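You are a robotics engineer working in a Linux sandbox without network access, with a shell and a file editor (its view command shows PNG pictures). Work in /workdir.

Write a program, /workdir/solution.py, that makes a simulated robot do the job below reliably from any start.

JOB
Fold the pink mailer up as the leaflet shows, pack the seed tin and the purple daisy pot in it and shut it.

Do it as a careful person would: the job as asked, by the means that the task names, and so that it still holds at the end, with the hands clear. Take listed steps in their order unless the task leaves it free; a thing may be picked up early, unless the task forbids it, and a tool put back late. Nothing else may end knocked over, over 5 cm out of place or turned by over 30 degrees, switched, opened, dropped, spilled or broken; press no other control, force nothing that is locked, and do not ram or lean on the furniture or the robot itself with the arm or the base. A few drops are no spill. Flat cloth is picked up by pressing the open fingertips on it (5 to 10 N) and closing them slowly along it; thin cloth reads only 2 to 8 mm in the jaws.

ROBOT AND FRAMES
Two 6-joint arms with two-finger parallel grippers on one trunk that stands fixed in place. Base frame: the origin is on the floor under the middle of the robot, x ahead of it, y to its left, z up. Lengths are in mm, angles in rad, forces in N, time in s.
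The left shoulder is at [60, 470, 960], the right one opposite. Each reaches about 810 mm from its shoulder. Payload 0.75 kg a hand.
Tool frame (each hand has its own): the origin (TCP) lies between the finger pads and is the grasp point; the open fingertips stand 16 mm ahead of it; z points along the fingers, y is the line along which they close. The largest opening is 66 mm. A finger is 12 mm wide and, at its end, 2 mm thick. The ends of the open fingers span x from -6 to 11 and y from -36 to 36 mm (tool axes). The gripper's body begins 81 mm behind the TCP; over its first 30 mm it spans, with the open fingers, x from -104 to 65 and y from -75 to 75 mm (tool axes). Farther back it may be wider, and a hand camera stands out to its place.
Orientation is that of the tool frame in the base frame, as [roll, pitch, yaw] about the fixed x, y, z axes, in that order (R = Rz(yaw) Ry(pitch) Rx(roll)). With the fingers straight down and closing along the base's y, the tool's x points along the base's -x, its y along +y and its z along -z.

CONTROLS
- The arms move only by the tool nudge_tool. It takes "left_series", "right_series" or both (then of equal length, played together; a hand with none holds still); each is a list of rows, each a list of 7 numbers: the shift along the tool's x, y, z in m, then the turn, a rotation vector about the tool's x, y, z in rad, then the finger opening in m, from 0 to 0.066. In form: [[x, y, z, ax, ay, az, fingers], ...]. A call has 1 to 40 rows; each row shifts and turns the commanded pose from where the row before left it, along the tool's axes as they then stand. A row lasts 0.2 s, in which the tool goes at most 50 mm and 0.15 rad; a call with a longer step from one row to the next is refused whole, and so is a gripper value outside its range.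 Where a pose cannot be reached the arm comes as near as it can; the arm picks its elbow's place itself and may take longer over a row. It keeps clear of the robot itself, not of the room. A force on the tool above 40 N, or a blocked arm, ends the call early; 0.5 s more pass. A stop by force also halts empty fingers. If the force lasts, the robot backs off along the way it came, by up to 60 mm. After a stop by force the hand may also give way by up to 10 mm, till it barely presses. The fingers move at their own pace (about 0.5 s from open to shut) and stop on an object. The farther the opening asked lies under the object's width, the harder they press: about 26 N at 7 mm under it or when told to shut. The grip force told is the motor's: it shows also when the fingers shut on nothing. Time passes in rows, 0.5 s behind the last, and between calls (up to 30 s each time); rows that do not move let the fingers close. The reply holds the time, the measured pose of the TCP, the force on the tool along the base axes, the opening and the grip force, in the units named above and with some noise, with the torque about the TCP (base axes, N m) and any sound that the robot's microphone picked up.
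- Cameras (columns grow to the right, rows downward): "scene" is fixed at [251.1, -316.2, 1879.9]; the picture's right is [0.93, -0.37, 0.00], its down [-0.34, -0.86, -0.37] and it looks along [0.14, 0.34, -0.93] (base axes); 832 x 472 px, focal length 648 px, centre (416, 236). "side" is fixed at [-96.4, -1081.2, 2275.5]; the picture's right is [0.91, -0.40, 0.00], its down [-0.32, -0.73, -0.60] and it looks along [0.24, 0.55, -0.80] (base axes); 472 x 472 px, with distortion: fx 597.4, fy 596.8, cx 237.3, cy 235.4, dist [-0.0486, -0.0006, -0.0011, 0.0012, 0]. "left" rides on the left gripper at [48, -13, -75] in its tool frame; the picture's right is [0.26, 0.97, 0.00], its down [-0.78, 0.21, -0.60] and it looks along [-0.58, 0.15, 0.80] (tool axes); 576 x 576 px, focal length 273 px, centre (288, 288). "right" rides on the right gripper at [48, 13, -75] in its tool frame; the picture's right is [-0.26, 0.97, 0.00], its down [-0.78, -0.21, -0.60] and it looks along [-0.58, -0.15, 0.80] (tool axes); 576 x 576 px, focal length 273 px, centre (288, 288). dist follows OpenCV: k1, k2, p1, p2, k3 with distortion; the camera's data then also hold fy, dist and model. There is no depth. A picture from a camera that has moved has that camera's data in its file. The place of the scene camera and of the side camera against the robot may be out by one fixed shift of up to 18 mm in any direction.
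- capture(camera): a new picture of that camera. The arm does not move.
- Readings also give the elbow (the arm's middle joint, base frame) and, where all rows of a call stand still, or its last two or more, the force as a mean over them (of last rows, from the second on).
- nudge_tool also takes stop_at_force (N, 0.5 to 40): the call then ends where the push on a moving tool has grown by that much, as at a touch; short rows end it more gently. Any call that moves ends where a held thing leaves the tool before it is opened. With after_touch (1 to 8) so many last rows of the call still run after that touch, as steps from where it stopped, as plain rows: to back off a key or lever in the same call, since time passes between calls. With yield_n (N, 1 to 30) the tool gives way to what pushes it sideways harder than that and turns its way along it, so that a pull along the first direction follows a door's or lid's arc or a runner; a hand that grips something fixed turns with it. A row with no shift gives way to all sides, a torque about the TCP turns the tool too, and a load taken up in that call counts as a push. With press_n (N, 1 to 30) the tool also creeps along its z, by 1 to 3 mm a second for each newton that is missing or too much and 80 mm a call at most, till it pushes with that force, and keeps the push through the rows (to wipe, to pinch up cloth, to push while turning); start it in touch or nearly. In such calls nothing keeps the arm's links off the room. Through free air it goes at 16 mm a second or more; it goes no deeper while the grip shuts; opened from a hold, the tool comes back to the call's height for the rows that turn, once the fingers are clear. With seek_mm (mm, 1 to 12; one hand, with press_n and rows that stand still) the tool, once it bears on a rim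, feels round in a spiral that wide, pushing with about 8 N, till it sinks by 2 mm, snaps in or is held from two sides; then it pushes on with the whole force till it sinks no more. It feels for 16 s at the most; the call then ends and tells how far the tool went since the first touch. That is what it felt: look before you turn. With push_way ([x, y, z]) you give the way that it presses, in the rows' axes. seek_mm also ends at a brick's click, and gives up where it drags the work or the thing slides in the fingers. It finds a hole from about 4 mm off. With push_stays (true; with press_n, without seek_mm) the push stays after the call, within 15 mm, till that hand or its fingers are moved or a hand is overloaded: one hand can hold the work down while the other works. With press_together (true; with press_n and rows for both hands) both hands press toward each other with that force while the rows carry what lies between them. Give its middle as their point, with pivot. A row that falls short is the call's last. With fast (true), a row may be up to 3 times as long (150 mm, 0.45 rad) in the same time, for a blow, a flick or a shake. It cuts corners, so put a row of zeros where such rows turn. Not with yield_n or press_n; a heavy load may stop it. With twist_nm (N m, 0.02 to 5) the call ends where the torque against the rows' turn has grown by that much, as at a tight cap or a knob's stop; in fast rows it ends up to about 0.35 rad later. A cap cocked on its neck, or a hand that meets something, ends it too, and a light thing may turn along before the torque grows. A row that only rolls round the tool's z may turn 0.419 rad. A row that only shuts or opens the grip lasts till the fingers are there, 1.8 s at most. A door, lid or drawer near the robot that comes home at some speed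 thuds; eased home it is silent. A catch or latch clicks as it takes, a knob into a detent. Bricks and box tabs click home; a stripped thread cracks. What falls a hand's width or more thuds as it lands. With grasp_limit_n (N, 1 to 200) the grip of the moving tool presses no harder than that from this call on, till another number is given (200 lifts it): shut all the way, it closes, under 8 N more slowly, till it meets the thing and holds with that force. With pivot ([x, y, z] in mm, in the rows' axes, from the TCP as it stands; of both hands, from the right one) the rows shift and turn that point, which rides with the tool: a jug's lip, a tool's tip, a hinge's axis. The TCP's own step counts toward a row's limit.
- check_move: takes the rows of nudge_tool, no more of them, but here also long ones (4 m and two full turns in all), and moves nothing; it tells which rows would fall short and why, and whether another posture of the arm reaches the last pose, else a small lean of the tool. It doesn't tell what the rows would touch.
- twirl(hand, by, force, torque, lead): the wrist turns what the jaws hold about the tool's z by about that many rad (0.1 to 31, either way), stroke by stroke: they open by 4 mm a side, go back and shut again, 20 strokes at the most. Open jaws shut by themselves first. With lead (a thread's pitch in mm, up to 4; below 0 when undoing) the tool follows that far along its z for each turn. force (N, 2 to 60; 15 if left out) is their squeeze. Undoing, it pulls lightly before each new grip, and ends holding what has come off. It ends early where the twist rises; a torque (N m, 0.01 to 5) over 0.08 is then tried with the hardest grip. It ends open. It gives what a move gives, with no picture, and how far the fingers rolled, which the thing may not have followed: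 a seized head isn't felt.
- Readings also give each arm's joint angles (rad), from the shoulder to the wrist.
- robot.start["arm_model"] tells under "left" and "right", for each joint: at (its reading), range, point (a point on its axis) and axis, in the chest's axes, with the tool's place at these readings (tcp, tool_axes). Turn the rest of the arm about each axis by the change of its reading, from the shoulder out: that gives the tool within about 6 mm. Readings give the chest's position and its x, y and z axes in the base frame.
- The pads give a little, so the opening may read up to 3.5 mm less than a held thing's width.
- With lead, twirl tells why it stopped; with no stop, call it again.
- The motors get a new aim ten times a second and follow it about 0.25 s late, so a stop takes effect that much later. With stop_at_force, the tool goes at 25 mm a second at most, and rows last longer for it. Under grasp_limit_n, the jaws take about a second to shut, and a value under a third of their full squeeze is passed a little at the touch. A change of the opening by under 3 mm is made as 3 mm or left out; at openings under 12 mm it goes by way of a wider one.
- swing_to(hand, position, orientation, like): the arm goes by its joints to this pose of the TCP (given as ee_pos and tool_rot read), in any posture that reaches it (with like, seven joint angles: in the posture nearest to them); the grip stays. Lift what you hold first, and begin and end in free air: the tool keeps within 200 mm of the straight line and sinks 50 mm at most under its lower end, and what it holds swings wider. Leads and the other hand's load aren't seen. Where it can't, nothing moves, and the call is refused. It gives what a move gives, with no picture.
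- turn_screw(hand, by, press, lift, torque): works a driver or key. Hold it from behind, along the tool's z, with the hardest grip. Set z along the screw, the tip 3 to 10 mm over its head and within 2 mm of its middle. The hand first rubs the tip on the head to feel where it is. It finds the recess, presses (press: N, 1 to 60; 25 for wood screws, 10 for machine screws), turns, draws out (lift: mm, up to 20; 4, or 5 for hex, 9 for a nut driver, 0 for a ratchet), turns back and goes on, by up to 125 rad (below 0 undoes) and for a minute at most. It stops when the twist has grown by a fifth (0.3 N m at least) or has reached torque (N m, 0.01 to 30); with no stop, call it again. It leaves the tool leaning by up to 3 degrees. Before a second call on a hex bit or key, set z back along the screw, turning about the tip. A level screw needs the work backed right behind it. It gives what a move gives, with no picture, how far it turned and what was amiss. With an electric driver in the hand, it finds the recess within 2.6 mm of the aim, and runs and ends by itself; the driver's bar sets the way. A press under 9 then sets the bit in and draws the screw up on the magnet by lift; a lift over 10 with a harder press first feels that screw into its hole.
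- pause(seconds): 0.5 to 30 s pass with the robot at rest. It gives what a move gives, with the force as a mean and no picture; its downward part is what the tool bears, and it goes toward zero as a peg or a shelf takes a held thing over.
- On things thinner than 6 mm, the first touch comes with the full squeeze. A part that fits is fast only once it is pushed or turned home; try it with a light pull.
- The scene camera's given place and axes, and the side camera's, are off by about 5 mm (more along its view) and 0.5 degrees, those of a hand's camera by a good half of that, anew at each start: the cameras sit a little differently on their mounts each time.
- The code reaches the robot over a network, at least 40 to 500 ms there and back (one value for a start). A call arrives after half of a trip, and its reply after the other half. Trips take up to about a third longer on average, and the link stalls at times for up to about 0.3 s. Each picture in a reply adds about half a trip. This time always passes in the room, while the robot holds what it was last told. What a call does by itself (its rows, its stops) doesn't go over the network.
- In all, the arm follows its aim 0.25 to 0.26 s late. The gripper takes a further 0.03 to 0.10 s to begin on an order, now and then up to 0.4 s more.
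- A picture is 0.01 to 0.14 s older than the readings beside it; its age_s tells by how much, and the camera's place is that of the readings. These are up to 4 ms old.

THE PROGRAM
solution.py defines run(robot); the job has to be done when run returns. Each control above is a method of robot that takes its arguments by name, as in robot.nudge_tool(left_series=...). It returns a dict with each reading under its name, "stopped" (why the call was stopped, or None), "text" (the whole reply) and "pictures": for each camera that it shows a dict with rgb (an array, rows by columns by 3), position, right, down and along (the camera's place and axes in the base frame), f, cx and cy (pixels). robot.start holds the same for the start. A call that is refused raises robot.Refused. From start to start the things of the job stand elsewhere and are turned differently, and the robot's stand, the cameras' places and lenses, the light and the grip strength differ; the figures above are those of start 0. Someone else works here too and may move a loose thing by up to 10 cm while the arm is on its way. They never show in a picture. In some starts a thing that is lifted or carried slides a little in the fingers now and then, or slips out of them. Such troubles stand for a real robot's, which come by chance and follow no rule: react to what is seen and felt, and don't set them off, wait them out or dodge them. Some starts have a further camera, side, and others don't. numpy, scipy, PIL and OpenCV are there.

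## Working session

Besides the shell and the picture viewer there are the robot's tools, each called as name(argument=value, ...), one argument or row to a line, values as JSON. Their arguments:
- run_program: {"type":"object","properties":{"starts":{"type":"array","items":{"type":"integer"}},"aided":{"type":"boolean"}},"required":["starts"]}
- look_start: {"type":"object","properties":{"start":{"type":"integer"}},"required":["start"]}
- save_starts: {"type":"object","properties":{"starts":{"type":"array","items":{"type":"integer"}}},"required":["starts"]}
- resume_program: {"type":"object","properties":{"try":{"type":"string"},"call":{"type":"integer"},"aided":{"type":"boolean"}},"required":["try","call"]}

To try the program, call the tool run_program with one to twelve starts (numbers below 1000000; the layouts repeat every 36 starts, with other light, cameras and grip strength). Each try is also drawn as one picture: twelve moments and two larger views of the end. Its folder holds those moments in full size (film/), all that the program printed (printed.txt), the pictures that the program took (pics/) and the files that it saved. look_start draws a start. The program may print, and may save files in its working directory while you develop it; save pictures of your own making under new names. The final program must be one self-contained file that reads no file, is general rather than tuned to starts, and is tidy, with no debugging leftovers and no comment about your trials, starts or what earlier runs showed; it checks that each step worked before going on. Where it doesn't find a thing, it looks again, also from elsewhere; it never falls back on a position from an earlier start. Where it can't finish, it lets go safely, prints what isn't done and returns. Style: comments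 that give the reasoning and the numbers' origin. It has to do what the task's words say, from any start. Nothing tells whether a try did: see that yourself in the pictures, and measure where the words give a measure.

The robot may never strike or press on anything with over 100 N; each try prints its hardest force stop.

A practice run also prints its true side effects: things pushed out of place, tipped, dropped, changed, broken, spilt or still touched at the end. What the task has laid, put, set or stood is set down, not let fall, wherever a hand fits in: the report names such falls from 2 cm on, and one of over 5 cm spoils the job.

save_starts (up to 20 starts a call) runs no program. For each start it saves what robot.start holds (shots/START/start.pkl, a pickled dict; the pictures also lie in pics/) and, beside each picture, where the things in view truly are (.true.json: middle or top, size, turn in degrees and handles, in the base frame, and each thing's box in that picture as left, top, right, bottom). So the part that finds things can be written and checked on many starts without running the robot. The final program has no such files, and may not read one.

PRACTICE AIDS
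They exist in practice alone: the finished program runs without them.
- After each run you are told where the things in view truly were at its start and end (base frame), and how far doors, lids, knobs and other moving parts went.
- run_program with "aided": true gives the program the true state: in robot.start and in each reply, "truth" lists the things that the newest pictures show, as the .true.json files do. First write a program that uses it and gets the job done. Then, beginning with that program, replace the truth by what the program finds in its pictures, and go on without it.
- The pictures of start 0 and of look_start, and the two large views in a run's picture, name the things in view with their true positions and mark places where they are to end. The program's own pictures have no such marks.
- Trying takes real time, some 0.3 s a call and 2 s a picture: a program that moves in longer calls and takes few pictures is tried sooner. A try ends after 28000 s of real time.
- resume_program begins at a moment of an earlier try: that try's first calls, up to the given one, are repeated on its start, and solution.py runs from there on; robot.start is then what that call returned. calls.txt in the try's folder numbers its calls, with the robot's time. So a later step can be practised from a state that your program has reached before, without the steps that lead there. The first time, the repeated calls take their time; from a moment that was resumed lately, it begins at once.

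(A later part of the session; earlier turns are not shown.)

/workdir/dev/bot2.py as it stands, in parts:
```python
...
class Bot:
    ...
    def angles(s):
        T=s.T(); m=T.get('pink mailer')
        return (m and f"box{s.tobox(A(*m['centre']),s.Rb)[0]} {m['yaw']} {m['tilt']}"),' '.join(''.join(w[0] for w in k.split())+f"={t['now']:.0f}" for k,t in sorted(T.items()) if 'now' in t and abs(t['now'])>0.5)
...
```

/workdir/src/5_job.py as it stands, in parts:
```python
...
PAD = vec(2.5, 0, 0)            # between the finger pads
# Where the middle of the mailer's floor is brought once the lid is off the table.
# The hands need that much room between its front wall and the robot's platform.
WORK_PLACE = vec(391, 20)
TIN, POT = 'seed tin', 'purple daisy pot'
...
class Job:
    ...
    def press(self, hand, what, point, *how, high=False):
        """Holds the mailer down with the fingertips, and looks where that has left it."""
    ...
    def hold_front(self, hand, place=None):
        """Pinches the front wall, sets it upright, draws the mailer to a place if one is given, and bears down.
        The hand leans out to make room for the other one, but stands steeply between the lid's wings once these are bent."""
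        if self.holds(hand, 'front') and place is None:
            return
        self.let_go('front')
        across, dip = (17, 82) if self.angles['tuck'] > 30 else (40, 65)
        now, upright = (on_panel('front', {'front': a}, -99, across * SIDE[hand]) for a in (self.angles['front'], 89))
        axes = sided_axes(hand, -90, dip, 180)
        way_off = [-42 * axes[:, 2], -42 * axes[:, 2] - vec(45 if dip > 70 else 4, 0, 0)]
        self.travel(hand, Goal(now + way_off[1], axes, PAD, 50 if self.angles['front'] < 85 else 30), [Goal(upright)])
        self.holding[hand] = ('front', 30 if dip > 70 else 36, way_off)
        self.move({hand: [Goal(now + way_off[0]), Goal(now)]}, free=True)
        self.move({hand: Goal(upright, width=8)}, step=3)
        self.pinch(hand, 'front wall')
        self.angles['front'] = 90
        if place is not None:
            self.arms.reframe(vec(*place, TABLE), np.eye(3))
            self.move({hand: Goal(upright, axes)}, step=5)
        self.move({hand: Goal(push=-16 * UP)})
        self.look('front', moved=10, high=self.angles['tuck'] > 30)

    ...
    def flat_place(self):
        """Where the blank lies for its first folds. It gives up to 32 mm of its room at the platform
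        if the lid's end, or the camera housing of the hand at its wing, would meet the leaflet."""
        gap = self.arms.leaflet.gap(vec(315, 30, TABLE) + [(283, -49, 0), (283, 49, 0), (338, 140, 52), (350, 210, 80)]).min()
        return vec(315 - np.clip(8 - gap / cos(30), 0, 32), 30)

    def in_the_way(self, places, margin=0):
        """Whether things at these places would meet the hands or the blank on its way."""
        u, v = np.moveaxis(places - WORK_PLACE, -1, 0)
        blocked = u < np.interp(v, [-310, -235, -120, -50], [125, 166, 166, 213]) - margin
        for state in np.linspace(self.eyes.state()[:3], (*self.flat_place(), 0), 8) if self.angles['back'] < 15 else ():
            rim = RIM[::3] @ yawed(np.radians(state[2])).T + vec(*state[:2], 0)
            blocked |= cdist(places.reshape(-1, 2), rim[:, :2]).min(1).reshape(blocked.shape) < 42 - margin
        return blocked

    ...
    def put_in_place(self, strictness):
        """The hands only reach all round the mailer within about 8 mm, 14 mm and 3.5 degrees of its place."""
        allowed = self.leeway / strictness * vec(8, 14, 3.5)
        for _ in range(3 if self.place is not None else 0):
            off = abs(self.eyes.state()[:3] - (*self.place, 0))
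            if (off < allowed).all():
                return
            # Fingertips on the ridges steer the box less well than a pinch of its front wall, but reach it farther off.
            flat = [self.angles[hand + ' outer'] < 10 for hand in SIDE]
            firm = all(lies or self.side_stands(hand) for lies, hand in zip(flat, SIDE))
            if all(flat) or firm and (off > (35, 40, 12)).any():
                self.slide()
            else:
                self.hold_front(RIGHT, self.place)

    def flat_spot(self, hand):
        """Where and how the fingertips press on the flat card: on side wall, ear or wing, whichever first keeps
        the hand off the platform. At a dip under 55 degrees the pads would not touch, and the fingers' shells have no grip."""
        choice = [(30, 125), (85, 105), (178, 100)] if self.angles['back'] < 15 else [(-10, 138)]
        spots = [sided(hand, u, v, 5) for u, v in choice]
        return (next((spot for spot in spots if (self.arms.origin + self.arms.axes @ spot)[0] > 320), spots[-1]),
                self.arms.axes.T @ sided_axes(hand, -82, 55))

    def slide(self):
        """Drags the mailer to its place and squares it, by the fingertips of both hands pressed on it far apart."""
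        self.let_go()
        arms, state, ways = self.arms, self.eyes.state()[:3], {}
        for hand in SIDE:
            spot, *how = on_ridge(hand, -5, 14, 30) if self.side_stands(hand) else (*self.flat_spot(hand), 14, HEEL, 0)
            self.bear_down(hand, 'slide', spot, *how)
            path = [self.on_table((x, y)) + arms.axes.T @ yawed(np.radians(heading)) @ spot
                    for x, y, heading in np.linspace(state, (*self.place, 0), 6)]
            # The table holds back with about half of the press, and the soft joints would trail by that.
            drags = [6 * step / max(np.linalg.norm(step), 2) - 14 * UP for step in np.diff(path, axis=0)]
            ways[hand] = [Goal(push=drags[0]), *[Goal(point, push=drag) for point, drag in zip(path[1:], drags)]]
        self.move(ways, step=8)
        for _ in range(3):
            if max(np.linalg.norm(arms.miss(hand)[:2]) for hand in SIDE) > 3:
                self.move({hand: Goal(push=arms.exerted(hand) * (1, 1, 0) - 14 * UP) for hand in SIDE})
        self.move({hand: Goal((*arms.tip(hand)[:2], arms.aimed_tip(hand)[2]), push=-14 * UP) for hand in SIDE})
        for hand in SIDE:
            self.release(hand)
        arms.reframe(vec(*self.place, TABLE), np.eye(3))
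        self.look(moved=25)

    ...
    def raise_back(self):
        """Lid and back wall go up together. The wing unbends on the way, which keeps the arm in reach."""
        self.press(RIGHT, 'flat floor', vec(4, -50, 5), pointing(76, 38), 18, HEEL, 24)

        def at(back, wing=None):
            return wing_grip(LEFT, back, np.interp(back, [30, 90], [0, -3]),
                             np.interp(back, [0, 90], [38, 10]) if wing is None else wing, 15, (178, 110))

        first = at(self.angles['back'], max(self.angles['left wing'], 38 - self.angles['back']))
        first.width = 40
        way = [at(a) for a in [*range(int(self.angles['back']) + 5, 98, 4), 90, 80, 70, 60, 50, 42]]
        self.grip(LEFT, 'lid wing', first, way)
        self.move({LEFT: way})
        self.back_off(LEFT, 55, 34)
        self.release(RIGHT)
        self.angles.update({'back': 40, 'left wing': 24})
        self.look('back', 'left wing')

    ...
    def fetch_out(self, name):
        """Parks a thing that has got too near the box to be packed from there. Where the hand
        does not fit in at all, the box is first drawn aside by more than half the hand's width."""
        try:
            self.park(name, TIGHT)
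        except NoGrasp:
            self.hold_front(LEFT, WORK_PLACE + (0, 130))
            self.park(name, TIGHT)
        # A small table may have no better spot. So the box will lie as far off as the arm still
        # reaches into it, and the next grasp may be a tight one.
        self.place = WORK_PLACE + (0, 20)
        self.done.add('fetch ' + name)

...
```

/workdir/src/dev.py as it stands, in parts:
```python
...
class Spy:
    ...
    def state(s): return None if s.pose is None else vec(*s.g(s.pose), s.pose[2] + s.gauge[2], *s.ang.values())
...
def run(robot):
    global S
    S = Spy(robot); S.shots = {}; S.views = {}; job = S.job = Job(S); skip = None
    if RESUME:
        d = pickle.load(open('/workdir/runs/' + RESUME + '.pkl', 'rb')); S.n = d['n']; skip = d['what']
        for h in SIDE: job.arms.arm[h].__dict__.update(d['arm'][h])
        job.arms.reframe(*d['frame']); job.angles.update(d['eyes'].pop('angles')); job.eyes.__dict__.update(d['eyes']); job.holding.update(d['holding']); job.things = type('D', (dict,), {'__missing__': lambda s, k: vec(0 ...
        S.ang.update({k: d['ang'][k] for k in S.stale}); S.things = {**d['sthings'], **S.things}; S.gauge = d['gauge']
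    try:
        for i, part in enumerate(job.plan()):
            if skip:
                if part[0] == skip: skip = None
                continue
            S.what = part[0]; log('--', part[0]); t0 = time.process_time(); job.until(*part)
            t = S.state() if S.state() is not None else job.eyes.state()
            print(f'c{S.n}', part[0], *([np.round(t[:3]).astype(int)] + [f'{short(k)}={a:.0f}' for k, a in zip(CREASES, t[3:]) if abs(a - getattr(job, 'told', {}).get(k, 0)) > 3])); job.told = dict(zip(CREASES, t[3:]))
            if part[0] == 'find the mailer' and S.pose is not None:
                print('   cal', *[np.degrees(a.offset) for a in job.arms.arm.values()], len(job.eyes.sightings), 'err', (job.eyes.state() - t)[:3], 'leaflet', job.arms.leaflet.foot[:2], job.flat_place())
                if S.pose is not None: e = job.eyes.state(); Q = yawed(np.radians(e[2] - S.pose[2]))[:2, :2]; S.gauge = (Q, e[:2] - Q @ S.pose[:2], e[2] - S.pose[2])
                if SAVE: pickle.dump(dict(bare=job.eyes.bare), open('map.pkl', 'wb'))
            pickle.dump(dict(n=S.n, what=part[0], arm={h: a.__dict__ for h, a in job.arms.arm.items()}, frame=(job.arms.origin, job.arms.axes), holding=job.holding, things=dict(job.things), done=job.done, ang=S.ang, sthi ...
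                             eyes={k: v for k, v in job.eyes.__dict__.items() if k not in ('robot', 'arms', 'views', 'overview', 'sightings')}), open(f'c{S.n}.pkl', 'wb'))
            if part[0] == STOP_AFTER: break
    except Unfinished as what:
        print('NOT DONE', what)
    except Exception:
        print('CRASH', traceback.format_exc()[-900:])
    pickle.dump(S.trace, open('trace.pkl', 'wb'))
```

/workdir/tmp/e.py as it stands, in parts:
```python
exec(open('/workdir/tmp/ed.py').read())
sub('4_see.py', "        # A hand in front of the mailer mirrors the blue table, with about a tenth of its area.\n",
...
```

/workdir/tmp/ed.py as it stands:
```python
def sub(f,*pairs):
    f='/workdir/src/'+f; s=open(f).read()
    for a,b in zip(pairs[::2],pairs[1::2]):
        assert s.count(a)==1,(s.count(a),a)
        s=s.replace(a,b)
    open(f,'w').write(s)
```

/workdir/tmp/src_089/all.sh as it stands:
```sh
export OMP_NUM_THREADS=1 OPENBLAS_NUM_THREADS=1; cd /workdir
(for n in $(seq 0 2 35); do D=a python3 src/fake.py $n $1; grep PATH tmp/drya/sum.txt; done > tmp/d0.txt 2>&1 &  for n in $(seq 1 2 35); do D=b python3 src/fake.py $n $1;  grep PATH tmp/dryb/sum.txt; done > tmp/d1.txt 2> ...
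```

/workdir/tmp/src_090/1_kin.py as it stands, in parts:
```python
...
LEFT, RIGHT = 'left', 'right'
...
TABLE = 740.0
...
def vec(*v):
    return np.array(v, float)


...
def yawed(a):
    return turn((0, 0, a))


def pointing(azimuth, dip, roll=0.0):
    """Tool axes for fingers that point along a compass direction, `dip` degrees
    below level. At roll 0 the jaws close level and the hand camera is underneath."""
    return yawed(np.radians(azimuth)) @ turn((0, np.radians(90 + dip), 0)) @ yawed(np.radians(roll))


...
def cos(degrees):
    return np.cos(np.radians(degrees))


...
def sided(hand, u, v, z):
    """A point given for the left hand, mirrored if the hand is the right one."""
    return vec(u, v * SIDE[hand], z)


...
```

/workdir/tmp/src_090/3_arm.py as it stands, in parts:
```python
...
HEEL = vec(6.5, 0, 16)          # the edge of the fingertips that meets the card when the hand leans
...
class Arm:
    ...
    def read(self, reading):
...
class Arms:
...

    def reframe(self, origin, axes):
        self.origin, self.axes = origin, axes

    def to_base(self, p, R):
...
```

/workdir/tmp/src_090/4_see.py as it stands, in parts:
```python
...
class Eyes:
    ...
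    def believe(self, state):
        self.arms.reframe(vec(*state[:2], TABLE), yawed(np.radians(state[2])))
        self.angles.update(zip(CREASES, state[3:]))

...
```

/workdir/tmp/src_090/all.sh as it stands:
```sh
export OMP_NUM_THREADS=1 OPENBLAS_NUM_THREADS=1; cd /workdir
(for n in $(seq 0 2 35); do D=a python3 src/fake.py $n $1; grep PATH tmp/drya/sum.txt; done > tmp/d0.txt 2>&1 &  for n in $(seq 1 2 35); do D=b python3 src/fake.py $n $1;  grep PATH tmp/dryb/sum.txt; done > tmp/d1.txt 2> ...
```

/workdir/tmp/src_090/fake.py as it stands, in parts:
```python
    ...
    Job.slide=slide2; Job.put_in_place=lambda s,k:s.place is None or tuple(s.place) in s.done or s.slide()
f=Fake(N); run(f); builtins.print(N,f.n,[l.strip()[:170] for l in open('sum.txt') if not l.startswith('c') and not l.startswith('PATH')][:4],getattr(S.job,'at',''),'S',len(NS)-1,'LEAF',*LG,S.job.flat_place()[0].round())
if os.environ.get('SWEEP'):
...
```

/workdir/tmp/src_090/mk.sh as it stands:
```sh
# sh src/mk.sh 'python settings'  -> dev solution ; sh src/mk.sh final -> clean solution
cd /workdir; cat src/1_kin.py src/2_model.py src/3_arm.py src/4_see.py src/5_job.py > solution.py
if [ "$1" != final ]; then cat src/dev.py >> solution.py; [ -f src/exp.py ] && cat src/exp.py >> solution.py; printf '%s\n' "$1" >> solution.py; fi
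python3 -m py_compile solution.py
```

```bash
cd /workdir; cat tmp/ed.py; cat > tmp/e1.py <<'EOF'
exec(open('/workdir/tmp/ed.py').read())
sub('3_arm.py', '''    def reframe(self, origin, axes):
        self.origin, self.axes = origin, axes
''', '''    def reframe(self, x, y, heading):
        self.origin, self.axes = vec(x, y, TABLE), yawed(np.radians(heading))
''')
sub('4_see.py', "self.arms.reframe(vec(*state[:2], TABLE), yawed(np.radians(state[2])))", "self.arms.reframe(*state[:3])")
sub('5_job.py', '''# Where the middle of the mailer's floor is brought once the lid is off the table.
# The hands need that much room between its front wall and the robot's platform.
WORK_PLACE = vec(391, 20)''', '''# Where the middle of the mailer's floor is brought once the lid is off the table, and its heading.
# The hands need that much room between its front wall and the robot's platform.
WORK_PLACE = vec(391, 20, 0)''',
"            self.arms.reframe(vec(*place, TABLE), np.eye(3))\n", "            self.arms.reframe(*place)\n",
'''        """Where the blank lies for its first folds. It gives up to 32 mm of its room at the platform
        if the lid's end, or the camera housing of the hand at its wing, would meet the leaflet."""
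        gap = self.arms.leaflet.gap(vec(315, 30, TABLE) + [(283, -49, 0), (283, 49, 0), (338, 140, 52), (350, 210, 80)]).min()
        return vec(315 - np.clip(8 - gap / cos(30), 0, 32), 30)
''', '''        """Where the blank lies for its first folds. It is drawn back if the lid's end, or the camera housing of
        the hand at its wing, would meet the leaflet; it then turns, which keeps the right hand off the platform."""
        foremost = np.array([(283, -49, 0), (283, 49, 0), (338, 140, 52), (350, 210, 80)])
        for x, y, heading in np.linspace((315, 30, 0), (288, 40, 10), 10):
            if self.arms.leaflet.gap(foremost @ yawed(np.radians(heading)).T + (x, y, TABLE)).min() > 8:
                break
        return vec(x, y, heading)
''',
"np.moveaxis(places - WORK_PLACE, -1, 0)", "np.moveaxis(places - WORK_PLACE[:2], -1, 0)",
"(*self.flat_place(), 0), 8)", "self.flat_place(), 8)",
"abs(self.eyes.state()[:3] - (*self.place, 0))", "abs(self.eyes.state()[:3] - self.place)",
"np.linspace(state, (*self.place, 0), 6)", "np.linspace(state, self.place, 6)",
"        arms.reframe(vec(*self.place, TABLE), np.eye(3))\n", "        arms.reframe(*self.place)\n",
"WORK_PLACE + (0, 130)", "WORK_PLACE + (0, 130, 0)", "WORK_PLACE + (0, 20)", "WORK_PLACE + (0, 20, 0)",
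'''        self.press(RIGHT, 'flat floor', vec(4, -50, 5), pointing(76, 38), 18, HEEL, 24)
''', '''        try:
            self.press(RIGHT, 'flat floor', vec(4, -50, 5), pointing(76, 38), 18, HEEL, 24)
        except FellShort:
            self.place = self.place + (12, 0, 0)        # the robot keeps its hand farther from the platform than this
            raise
''')
sub('dev.py', "job.arms.reframe(*d['frame']);", "job.arms.origin, job.arms.axes = d['frame'];")
sub('fake.py', "S.job.flat_place()[0].round()", "S.job.flat_place().round()")
EOF
python3 tmp/e1.py; sh src/mk.sh 'X=0'; for n in 18 16 4 14 23 34; do LG=1 LIM=1 WHAT='prise|raise|bend the front' python3 src/fake.py $n 1; grep 'PATH\|LIM' tmp/dry/sum.txt | head -24; done 2>&1 | cut -c1-200
```

```text
def sub(f,*pairs):
    f='/workdir/src/'+f; s=open(f).read()
    for a,b in zip(pairs[::2],pairs[1::2]):
        assert s.count(a)==1,(s.count(a),a)
        s=s.replace(a,b)
    open(f,'w').write(s)
18 409 ['JUMP left 0 [ 1.   0.9  0.3 -0.   2.   1. ] [1.  0.7 0.6 0.  1.9 0.9]', 'LIM 41 grasp right q5 0.28 j3 0.63', 'LIM 42 grasp right q5 0.28 j3 0.63', 'LIM 320 hover right q5 0.70 j6 0.07'] [ 52
('r fold the right back ear fold_ear ball3', -13)
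LIM 41 grasp right q5 0.28 j3 0.63
LIM 42 grasp right q5 0.28 j3 0.63
PATH 76 grip {'l.fing+1-table': 1}
PATH 84 bear_down {'l.rail-platform': 5}
PATH 85 bear_down {'l.rail-platform': 3}
PATH 86 bear_down {'l.rail-platform': 3}
PATH 87 bear_down {'l.rail-platform': 3}
PATH 88 bear_down {'l.rail-platform': 3}
PATH 89 bear_down {'l.rail-platform': 3}
PATH 90 slide {'l.rail-platform': 3}
LIM 320 hover right q5 0.70 j6 0.07
LIM 321 pick right q5 0.59 j6 0.08
LIM 322 grasp right q5 0.54 j6 0.09
LIM 323 grasp right q5 0.54 j6 0.09
LIM 324 carry right q5 0.59 j6 0.08
LIM 325 carry right q5 0.64 j6 0.08
LIM 326 carry right q5 0.35 j6 0.11
LIM 405 shut_lid right q5 0.24 j2 0.62
LIM 406 shut_lid right q5 0.23 j2 0.73
LIM 408 shut_lid right q5 0.18 j2 0.68
LIM 409 shut_lid right q5 0.18 j2 0.68
16 409 ['LIM 41 grasp right q5 0.28 j3 0.65', 'LIM 42 grasp right q5 0.28 j3 0.65', 'LIM 405 shut_lid right q5 0.24 j2 0.62', 'LIM 406 shut_lid right q5 0.23 j2 0.73'] [ 556. -260.] [ 644. -280.] 90 S
LIM 41 grasp right q5 0.28 j3 0.65
LIM 42 grasp right q5 0.28 j3 0.65
PATH 76 grip {'l.fing+1-table': 1}
PATH 84 bear_down {'l.rail-platform': 5}
PATH 85 bear_down {'l.rail-platform': 3}
PATH 86 bear_down {'l.rail-platform': 3}
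PATH 87 bear_down {'l.rail-platform': 3}
PATH 88 bear_down {'l.rail-platform': 3}
PATH 89 bear_down {'l.rail-platform': 3}
PATH 90 slide {'l.rail-platform': 3}
LIM 405 shut_lid right q5 0.24 j2 0.62
LIM 406 shut_lid right q5 0.23 j2 0.73
LIM 408 shut_lid right q5 0.18 j2 0.68
LIM 409 shut_lid right q5 0.18 j2 0.68
4 413 ['LIM 409 shut_lid right q5 0.24 j2 0.62', 'LIM 410 shut_lid right q5 0.23 j2 0.73', 'LIM 412 shut_lid right q5 0.18 j2 0.68', 'LIM 413 shut_lid right q5 0.18 j2 0.68'] [ 560. -144.] [ 612. -212
PATH 80 grip {'l.fing+1-table': 1}
LIM 409 shut_lid right q5 0.24 j2 0.62
LIM 410 shut_lid right q5 0.23 j2 0.73
LIM 412 shut_lid right q5 0.18 j2 0.68
LIM 413 shut_lid right q5 0.18 j2 0.68
14 412 ['LIM 408 shut_lid right q5 0.24 j2 0.62', 'LIM 409 shut_lid right q5 0.23 j2 0.73', 'LIM 411 shut_lid right q5 0.18 j2 0.68', 'LIM 412 shut_lid right q5 0.18 j2 0.68'] [ 560. -196.] [ 644. -19
PATH 79 grip {'l.fing+1-table': 1}
LIM 408 shut_lid right q5 0.24 j2 0.62
LIM 409 shut_lid right q5 0.23 j2 0.73
LIM 411 shut_lid right q5 0.18 j2 0.68
LIM 412 shut_lid right q5 0.18 j2 0.68
23 410 ['LIM 406 shut_lid right q5 0.24 j2 0.62', 'LIM 407 shut_lid right q5 0.23 j2 0.73', 'LIM 409 shut_lid right q5 0.18 j2 0.68', 'LIM 410 shut_lid right q5 0.18 j2 0.68'] [ 560. -212.] [ 644. -21
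PATH 77 grip {'l.fing+1-table': 1}
LIM 406 shut_lid right q5 0.24 j2 0.62
LIM 407 shut_lid right q5 0.23 j2 0.73
LIM 409 shut_lid right q5 0.18 j2 0.68
LIM 410 shut_lid right q5 0.18 j2 0.68
34 400 ['LIM 396 shut_lid right q5 0.24 j2 0.62', 'LIM 397 shut_lid right q5 0.23 j2 0.73', 'LIM 399 shut_lid right q5 0.18 j2 0.68', 'LIM 400 shut_lid right q5 0.18 j2 0.68'] [ 556. -256.] [ 553. -16
PATH 67 grip {'l.fing+1-table': 1}
LIM 396 shut_lid right q5 0.24 j2 0.62
LIM 397 shut_lid right q5 0.23 j2 0.73
LIM 399 shut_lid right q5 0.18 j2 0.68
LIM 400 shut_lid right q5 0.18 j2 0.68
```

```bash
cd /workdir; sed -n '/def contacts/,/^def /p' dev/viz.py | head -60; grep -n 'platform' dev/viz.py | cut -c1-220; sed -i 's/^f=Fake(N)/if os.environ.get("FP"): Job.flat_place=lambda s:vec(*eval(os.environ["FP"]))\nSTOP_AFTER=os.environ.get("STOP")\nf=Fake(N)/' src/fake.py; sed -i 's/if v<8}/if v<float(os.environ.get("V",8))}/' src/fake.py; for fp in 315,30,0 300,30,0 287,30,0 293,36,6 288,40,10; do echo "== $fp"; FP=$fp STOP='bend the front wall' V=40 NEAR=40 LG=1 WHAT='prise|raise|bend the front' python3 src/fake.py 18 1 | tail -n +2; grep 'PATH' tmp/dry/sum.txt | grep -o "PATH [0-9]* [a-z_]*\|'[lr]\.[a-z+-1]*-platform': [-0-9]*" | tr '\n' ' ' | sed 's/PATH/\n/g' | grep platform; done
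```

```text
def contacts(st,within=3):
    out=[]; poses=placed(st); H={}
    for h,(p,R,w) in st['hands'].items():
        for k,pts in hand_parts(h,w).items():
            X=pts@R.T+p; eq=ConvexHull(X).equations; H[h,k]=(X,eq)
            if X[:,2].min()<within and not k.startswith('tip'): out.append(f'{h[0]}.{k}-table {X[:,2].min():.0f}')
            ax,o=st['frame']; B=X@ax.T+o; d=np.maximum(B[:,0]-160,B[:,2]-830).min()
            if d<40: out.append(f'{h[0]}.{k}-platform {d-(25 if B[np.maximum(B[:,0]-160,B[:,2]-830).argmin(),2]<825 else 5):.0f}')
            for n,(Q,t) in poses.items():
                Y=PP[n]@Q.T+t; d=(Y@eq[:,:3].T+eq[:,3]).max(1); i=d.argmin()
                if d[i]-1.4<within: out.append(f'{h[0]}.{k}-{n} {d[i]-1.4:.0f}')
    for (h,k),(X,eq) in H.items():
        for (h2,k2),(X2,eq2) in H.items():
            if h=='left' and h2=='right':
                d=max((X2@eq[:,:3].T+eq[:,3]).min(0).max(),(X@eq2[:,:3].T+eq2[:,3]).min(0).max())
                if d<15: out.append(f'l.{k}-r.{k2} {d:.0f}')
    return out
def draw(st,az,el,size=330,scale=.75,centre=(0,0,80)):
37:            if d<40: out.append(f'{h[0]}.{k}-platform {d-(25 if B[np.maximum(B[:,0]-160,B[:,2]-830).argmin(),2]<825 else 5):.0f}')
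== 315,30,0
('r prise up a lid wing slide ball2', 4)
('r prise up a lid wing release ball2', 4)
('l raise the back wall grip ball12', -3)
('l raise the back wall pinch ball12', -3)
 96 bear_down 'r.rail-platform': 23 
 97 bear_down 'r.rail-platform': 20 
 98 bear_down 'r.rail-platform': 13 
 99 grip 'r.rail-platform': 13 
 101 pinch 'r.rail-platform': 13 
 102 bend_front 'r.rail-platform': 13 
 103 release 'r.rail-platform': 13 
 104 bend_front 'r.rail-platform': 23 
 105 back_off 'r.rail-platform': 23 
 106 back_off 'r.rail-platform': 23 
 107 stand_by 'r.rail-platform': 23 
 108 stand_by 'r.fing+1-platform': 34 
== 300,30,0
 96 bear_down 'r.rail-platform': 23 
 97 bear_down 'r.rail-platform': 20 
 98 bear_down 'r.rail-platform': 13 
 99 grip 'r.rail-platform': 13 
 101 pinch 'r.rail-platform': 13 
 102 bend_front 'r.rail-platform': 13 
 103 release 'r.rail-platform': 13 
 104 bend_front 'r.rail-platform': 23 
 105 back_off 'r.rail-platform': 23 
 106 back_off 'r.rail-platform': 23 
 107 stand_by 'r.rail-platform': 23 
 108 stand_by 'r.fing+1-platform': 34 
== 287,30,0
 74 bear_down 'r.rail-platform': 9 
 75 grip 'r.rail-platform': 9 
 79 raise_back 'r.rail-platform': 9 
 80 back_off 'r.rail-platform': 9 
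 81 back_off 'r.rail-platform': 9 
 82 release 'r.rail-platform': 9 
 83 stand_by 'r.rail-platform': 29 
 87 bear_down 'l.rail-platform': 26 
 88 bear_down 'l.rail-platform': 26 'r.rail-platform': 26 
 89 bear_down 'l.rail-platform': 26 
 90 bear_down 'l.rail-platform': 26 'r.rail-platform': 2 
 91 slide 'l.rail-platform': 26 'r.rail-platform': 26 
 97 bear_down 'r.rail-platform': 23 
 98 bear_down 'r.rail-platform': 20 
 99 bear_down 'r.rail-platform': 13 
 100 grip 'r.rail-platform': 13 
 102 pinch 'r.rail-platform': 13 
 103 bend_front 'r.rail-platform': 13 
 104 release 'r.rail-platform': 13 
 105 bend_front 'r.rail-platform': 23 
 106 back_off 'r.rail-platform': 23 
 107 back_off 'r.rail-platform': 23 
 108 stand_by 'r.rail-platform': 23 
 109 stand_by 'r.fing+1-platform': 34 
== 293,36,6
 84 bear_down 'l.rail-platform': 20 
 86 bear_down 'l.rail-platform': 18 
 87 bear_down 'l.rail-platform': 18 
 88 bear_down 'l.rail-platform': 18 
 89 bear_down 'l.rail-platform': 18 
 90 slide 'l.rail-platform': 18 
 96 bear_down 'r.rail-platform': 23 
 97 bear_down 'r.rail-platform': 20 
 98 bear_down 'r.rail-platform': 13 
 99 grip 'r.rail-platform': 13 
 101 pinch 'r.rail-platform': 13 
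 102 bend_front 'r.rail-platform': 13 
 103 release 'r.rail-platform': 13 
 104 bend_front 'r.rail-platform': 23 
 105 back_off 'r.rail-platform': 23 
 106 back_off 'r.rail-platform': 23 
 107 stand_by 'r.rail-platform': 23 
 108 stand_by 'r.fing+1-platform': 34 
== 288,40,10
 84 bear_down 'l.rail-platform': 5 
 86 bear_down 'l.rail-platform': 3 
 87 bear_down 'l.rail-platform': 3 
 88 bear_down 'l.rail-platform': 3 
 89 bear_down 'l.rail-platform': 3 
 90 slide 'l.rail-platform': 3 
 96 bear_down 'r.rail-platform': 23 
 97 bear_down 'r.rail-platform': 20 
 98 bear_down 'r.rail-platform': 13 
 99 grip 'r.rail-platform': 13 
 101 pinch 'r.rail-platform': 13 
 102 bend_front 'r.rail-platform': 13 
 103 release 'r.rail-platform': 13 
 104 bend_front 'r.rail-platform': 23 
 105 back_off 'r.rail-platform': 23 
 106 back_off 'r.rail-platform': 23 
 107 stand_by 'r.rail-platform': 23 
 108 stand_by 'r.fing+1-platform': 34 
```

```bash
cd /workdir; cat > tmp/e1.py <<'EOF'
exec(open('/workdir/tmp/ed.py').read())
sub('5_job.py', "np.linspace((315, 30, 0), (288, 40, 10), 10)", "np.linspace((315, 30, 0), (294, 40, 5), 8)",
'''        choice = [(30, 125), (85, 105), (178, 100)] if self.angles['back'] < 15 else [(-10, 138)]
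        spots = [sided(hand, u, v, 5) for u, v in choice]
        return (next((spot for spot in spots if (self.arms.origin + self.arms.axes @ spot)[0] > 320), spots[-1]),
''', '''        choice, least_x = ([(30, 125), (85, 105), (178, 100)], 320) if self.angles['back'] < 15 else ([(-10, 138), (16, 138)], 285)
        spots = [sided(hand, u, v, 5) for u, v in choice]
        return (next((spot for spot in spots if (self.arms.origin + self.arms.axes @ spot)[0] > least_x), spots[-1]),
''')
EOF
python3 tmp/e1.py; awk 'length>128' src/[1-5]*.py; sh src/mk.sh 'X=0'; for off in 0,0,0 -11,0,5 -11,0,-5 11,20,5 11,-20,-5; do echo "== $off"; OFF=$off STOP='bend the front wall' V=16 NEAR=16 ALSO='wing|ear|lid' LG=1 WHAT='prise|raise|bend the front' python3 src/fake.py 18 1 | cut -c1-60; grep 'PATH' tmp/dry/sum.txt | grep 'bear_down\|slide' | grep -o "PATH [0-9]* [a-z_]*\|'[lr]\.[a-z+-1]*-\(platform\|left wing\|[a-z]* back ear\)': [-0-9]*" | tr '\n' ' ' | sed 's/PATH/\n/g' | grep "'" | tail -12; done
```

```text
        choice, least_x = ([(30, 125), (85, 105), (178, 100)], 320) if self.angles['back'] < 15 else ([(-10, 138), (16, 138)], 285)
== 0,0,0
18 107 ['JUMP left 0 [ 1.   0.9  0.3 -0.   2.   1. ] [1.  0.
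 50 bear_down 'l.tip+1-left back ear': 6 'l.fing+1-left back ear': 15 'l.tip-1-left back ear': 6 'l.fing-1-left back ear': 15 
 51 bear_down 'l.tip+1-left back ear': 2 'l.fing+1-left back ear': 10 'l.tip-1-left back ear': 2 'l.fing-1-left back ear': 10 
 52 bear_down 'l.tip+1-left back ear': 2 'l.fing+1-left back ear': 10 'l.tip-1-left back ear': 2 'l.fing-1-left back ear': 10 
 53 bear_down 'l.tip+1-left back ear': 2 'l.fing+1-left back ear': 10 'l.tip-1-left back ear': 2 'l.fing-1-left back ear': 10 
 54 bear_down 'l.tip+1-left back ear': 2 'l.fing+1-left back ear': 10 'l.tip-1-left back ear': 2 'l.fing-1-left back ear': 10 
 55 slide 'l.tip+1-left back ear': 2 'l.fing+1-left back ear': 10 'l.tip-1-left back ear': 2 'l.fing-1-left back ear': 10 
 91 slide 'l.tip+1-left back ear': -4 'l.tip-1-left back ear': -4 'l.fing+1-left back ear': -7 'l.fing-1-left back ear': -8 
 92 slide 'l.fing+1-left wing': -2 'l.tip-1-left back ear': 8 'l.fing-1-left back ear': 5 'l.fing-1-left wing': -1 'l.rail-left wing': 6 
 99 bear_down 'r.rail-platform': 13 
== -11,0,5
18 106 ['JUMP left 0 [ 1.   0.9  0.3 -0.   2.   1. ] [1.  0.
 50 bear_down 'l.tip+1-left back ear': 6 'l.fing+1-left back ear': 15 'l.tip-1-left back ear': 6 'l.fing-1-left back ear': 15 
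 51 bear_down 'l.tip+1-left back ear': 2 'l.fing+1-left back ear': 10 'l.tip-1-left back ear': 2 'l.fing-1-left back ear': 10 
 52 bear_down 'l.tip+1-left back ear': 2 'l.fing+1-left back ear': 10 'l.tip-1-left back ear': 2 'l.fing-1-left back ear': 10 
 53 bear_down 'l.tip+1-left back ear': 2 'l.fing+1-left back ear': 10 'l.tip-1-left back ear': 2 'l.fing-1-left back ear': 10 
 54 bear_down 'l.tip+1-left back ear': 2 'l.fing+1-left back ear': 10 'l.tip-1-left back ear': 2 'l.fing-1-left back ear': 10 
 55 slide 'l.tip+1-left back ear': 2 'l.fing+1-left back ear': 10 'l.tip-1-left back ear': 2 'l.fing-1-left back ear': 10 
 90 slide 'l.tip+1-left back ear': -5 'l.fing+1-left back ear': -8 'l.tip-1-left back ear': -4 'l.fing-1-left back ear': -9 
 91 slide 'l.fing+1-left wing': 1 'l.fing-1-left wing': -9 'l.rail-left wing': -3 'l.body-left wing': 6 
 98 bear_down 'r.rail-platform': 10 
== -11,0,-5
18 107 ['JUMP left 0 [ 1.   0.9  0.3 -0.   2.   1. ] [1.  0.
 51 bear_down 'l.tip+1-left back ear': 2 'l.fing+1-left back ear': 10 'l.tip-1-left back ear': 2 'l.fing-1-left back ear': 10 
 52 bear_down 'l.tip+1-left back ear': 2 'l.fing+1-left back ear': 10 'l.tip-1-left back ear': 2 'l.fing-1-left back ear': 10 
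 53 bear_down 'l.tip+1-left back ear': 2 'l.fing+1-left back ear': 10 'l.tip-1-left back ear': 2 'l.fing-1-left back ear': 10 
 54 bear_down 'l.tip+1-left back ear': 2 'l.fing+1-left back ear': 10 'l.tip-1-left back ear': 2 'l.fing-1-left back ear': 10 
 55 slide 'l.tip+1-left back ear': 2 'l.fing+1-left back ear': 10 'l.tip-1-left back ear': 2 'l.fing-1-left back ear': 10 
 73 bear_down 'r.rail-platform': 5 
 74 bear_down 'r.rail-platform': 5 
 91 slide 'l.tip+1-left back ear': -4 'l.tip-1-left back ear': -4 'l.fing+1-left back ear': -6 'l.fing-1-left back ear': -7 
 92 slide 'l.fing+1-left wing': 7 'l.tip-1-left back ear': 11 'l.fing-1-left back ear': 10 'l.fing-1-left wing': 7 'l.rail-left wing': 15 
 97 bear_down 'r.rail-platform': 15 
 98 bear_down 'r.rail-platform': 8 
 99 bear_down 'r.rail-platform': -4 
== 11,20,5
18 108 ['JUMP left 0 [ 1.   0.9  0.3 -0.   2.   1. ] [1.  0.
 50 bear_down 'l.tip+1-left back ear': 6 'l.fing+1-left back ear': 15 'l.tip-1-left back ear': 6 'l.fing-1-left back ear': 15 
 51 bear_down 'l.tip+1-left back ear': 2 'l.fing+1-left back ear': 10 'l.tip-1-left back ear': 2 'l.fing-1-left back ear': 10 
 52 bear_down 'l.tip+1-left back ear': 2 'l.fing+1-left back ear': 10 'l.tip-1-left back ear': 2 'l.fing-1-left back ear': 10 
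 53 bear_down 'l.tip+1-left back ear': 2 'l.fing+1-left back ear': 10 'l.tip-1-left back ear': 2 'l.fing-1-left back ear': 10 
 54 bear_down 'l.tip+1-left back ear': 2 'l.fing+1-left back ear': 10 'l.tip-1-left back ear': 2 'l.fing-1-left back ear': 10 
 55 slide 'l.tip+1-left back ear': 2 'l.fing+1-left back ear': 10 'l.tip-1-left back ear': 2 'l.fing-1-left back ear': 10 
 91 slide 'l.tip+1-left back ear': -3 'l.fing+1-left back ear': -10 'l.tip-1-left back ear': -4 'l.fing-1-left back ear': -11 
 92 slide 'l.tip+1-left back ear': 14 'l.tip+1-left wing': 11 'l.fing+1-left back ear': 14 
== 11,-20,-5
18 108 ['JUMP left 0 [ 1.   0.9  0.3 -0.   2.   1. ] [1.  0.
('l raise the back wall grip ball12', 3)
('l raise the back wall pinch ball12', 3)
 50 bear_down 'l.tip+1-left back ear': 6 'l.fing+1-left back ear': 15 'l.tip-1-left back ear': 6 'l.fing-1-left back ear': 15 
 51 bear_down 'l.tip+1-left back ear': 2 'l.fing+1-left back ear': 10 'l.tip-1-left back ear': 2 'l.fing-1-left back ear': 10 
 52 bear_down 'l.tip+1-left back ear': 2 'l.fing+1-left back ear': 10 'l.tip-1-left back ear': 2 'l.fing-1-left back ear': 10 
 53 bear_down 'l.tip+1-left back ear': 2 'l.fing+1-left back ear': 10 'l.tip-1-left back ear': 2 'l.fing-1-left back ear': 10 
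 54 bear_down 'l.tip+1-left back ear': 2 'l.fing+1-left back ear': 10 'l.tip-1-left back ear': 2 'l.fing-1-left back ear': 10 
 55 slide 'l.tip+1-left back ear': 2 'l.fing+1-left back ear': 10 'l.tip-1-left back ear': 2 'l.fing-1-left back ear': 10 
 91 slide 'l.tip+1-left back ear': 0 'l.tip-1-left back ear': 0 'l.fing+1-left back ear': 5 'l.fing-1-left back ear': 5 
 92 slide 'l.tip+1-left back ear': 2 'l.fing+1-left back ear': 5 'l.tip-1-left back ear': 1 'l.fing-1-left back ear': 5 
```

```bash
cd /workdir; cat > tmp/e1.py <<'EOF'
exec(open('/workdir/tmp/ed.py').read())
sub('5_job.py', 
'''        choice, least_x = ([(30, 125), (85, 105), (178, 100)], 320) if self.angles['back'] < 15 else ([(-10, 138), (16, 138)], 285)
''', '''        flat = self.angles['back'] < 15
        choice, least_x = ([(30, 125), (85, 105), (178, 100)], 320) if flat else ([(-10, 138), (16, 138)], 285)
''')
EOF
python3 tmp/e1.py; awk 'length>128' src/[1-5]*.py; sh src/mk.sh 'X=0'; sh src/all.sh > tmp/all.txt; grep -c 'ALL DONE' tmp/all.txt; grep -v 'ALL DONE' tmp/all.txt | head; cut -c1-200 tmp/all.txt | sed 's/.*LEAF/LEAF/' | sort | uniq -c | sort -k3n | head -12; sh src/mk.sh 'AIDED_LOOK=False; AIDED_THINGS=False'
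```

```text
36
      1 LEAF -13 r fold the right back ear fold_ear [294.  40.   5.]
      1 LEAF -3 l raise the back wall pinch [294.  40.   5.]
      1 LEAF 13 l raise the back wall grip [312.  31.   1.]
      1 LEAF 14 l raise the back wall pinch [297.  39.   4.]
      1 LEAF 15 l raise the back wall pinch [297.  39.   4.]
      1 LEAF 16 l raise the back wall grip [300.  37.   4.]
      1 LEAF 17 l raise the back wall pinch [303.  36.   3.]
      1 LEAF 18 l raise the back wall grip [315.  30.   0.]
      1 LEAF 24 l raise the back wall grip [315.  30.   0.]
      1 LEAF 24 l raise the back wall pinch [315.  30.   0.]
      1 LEAF 25 l raise the back wall grip [315.  30.   0.]
      1 LEAF 25 r move the purple daisy pot aside set_down [315.  30.   0.]
```

```bash
cd /workdir; grep -v '315\.  30' tmp/all.txt | awk '{print $1}' | tr '\n' ' '; grep -v '315\.  30' tmp/all.txt | sed 's/ .*LEAF/ LEAF/'; rm -rf tmp/src_091; cp -r src tmp/src_091
```

```text
4 14 16 18 20 34 9 23 4 LEAF 15 l raise the back wall pinch [297.  39.   4.]
14 LEAF 17 l raise the back wall pinch [303.  36.   3.]
16 LEAF -3 l raise the back wall pinch [294.  40.   5.]
18 LEAF -13 r fold the right back ear fold_ear [294.  40.   5.]
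20 LEAF 13 l raise the back wall grip [312.  31.   1.]
34 LEAF 14 l raise the back wall pinch [297.  39.   4.]
9 LEAF 40 r move the purple daisy pot aside carry [312.  31.   1.]
23 LEAF 16 l raise the back wall grip [300.  37.   4.]
```

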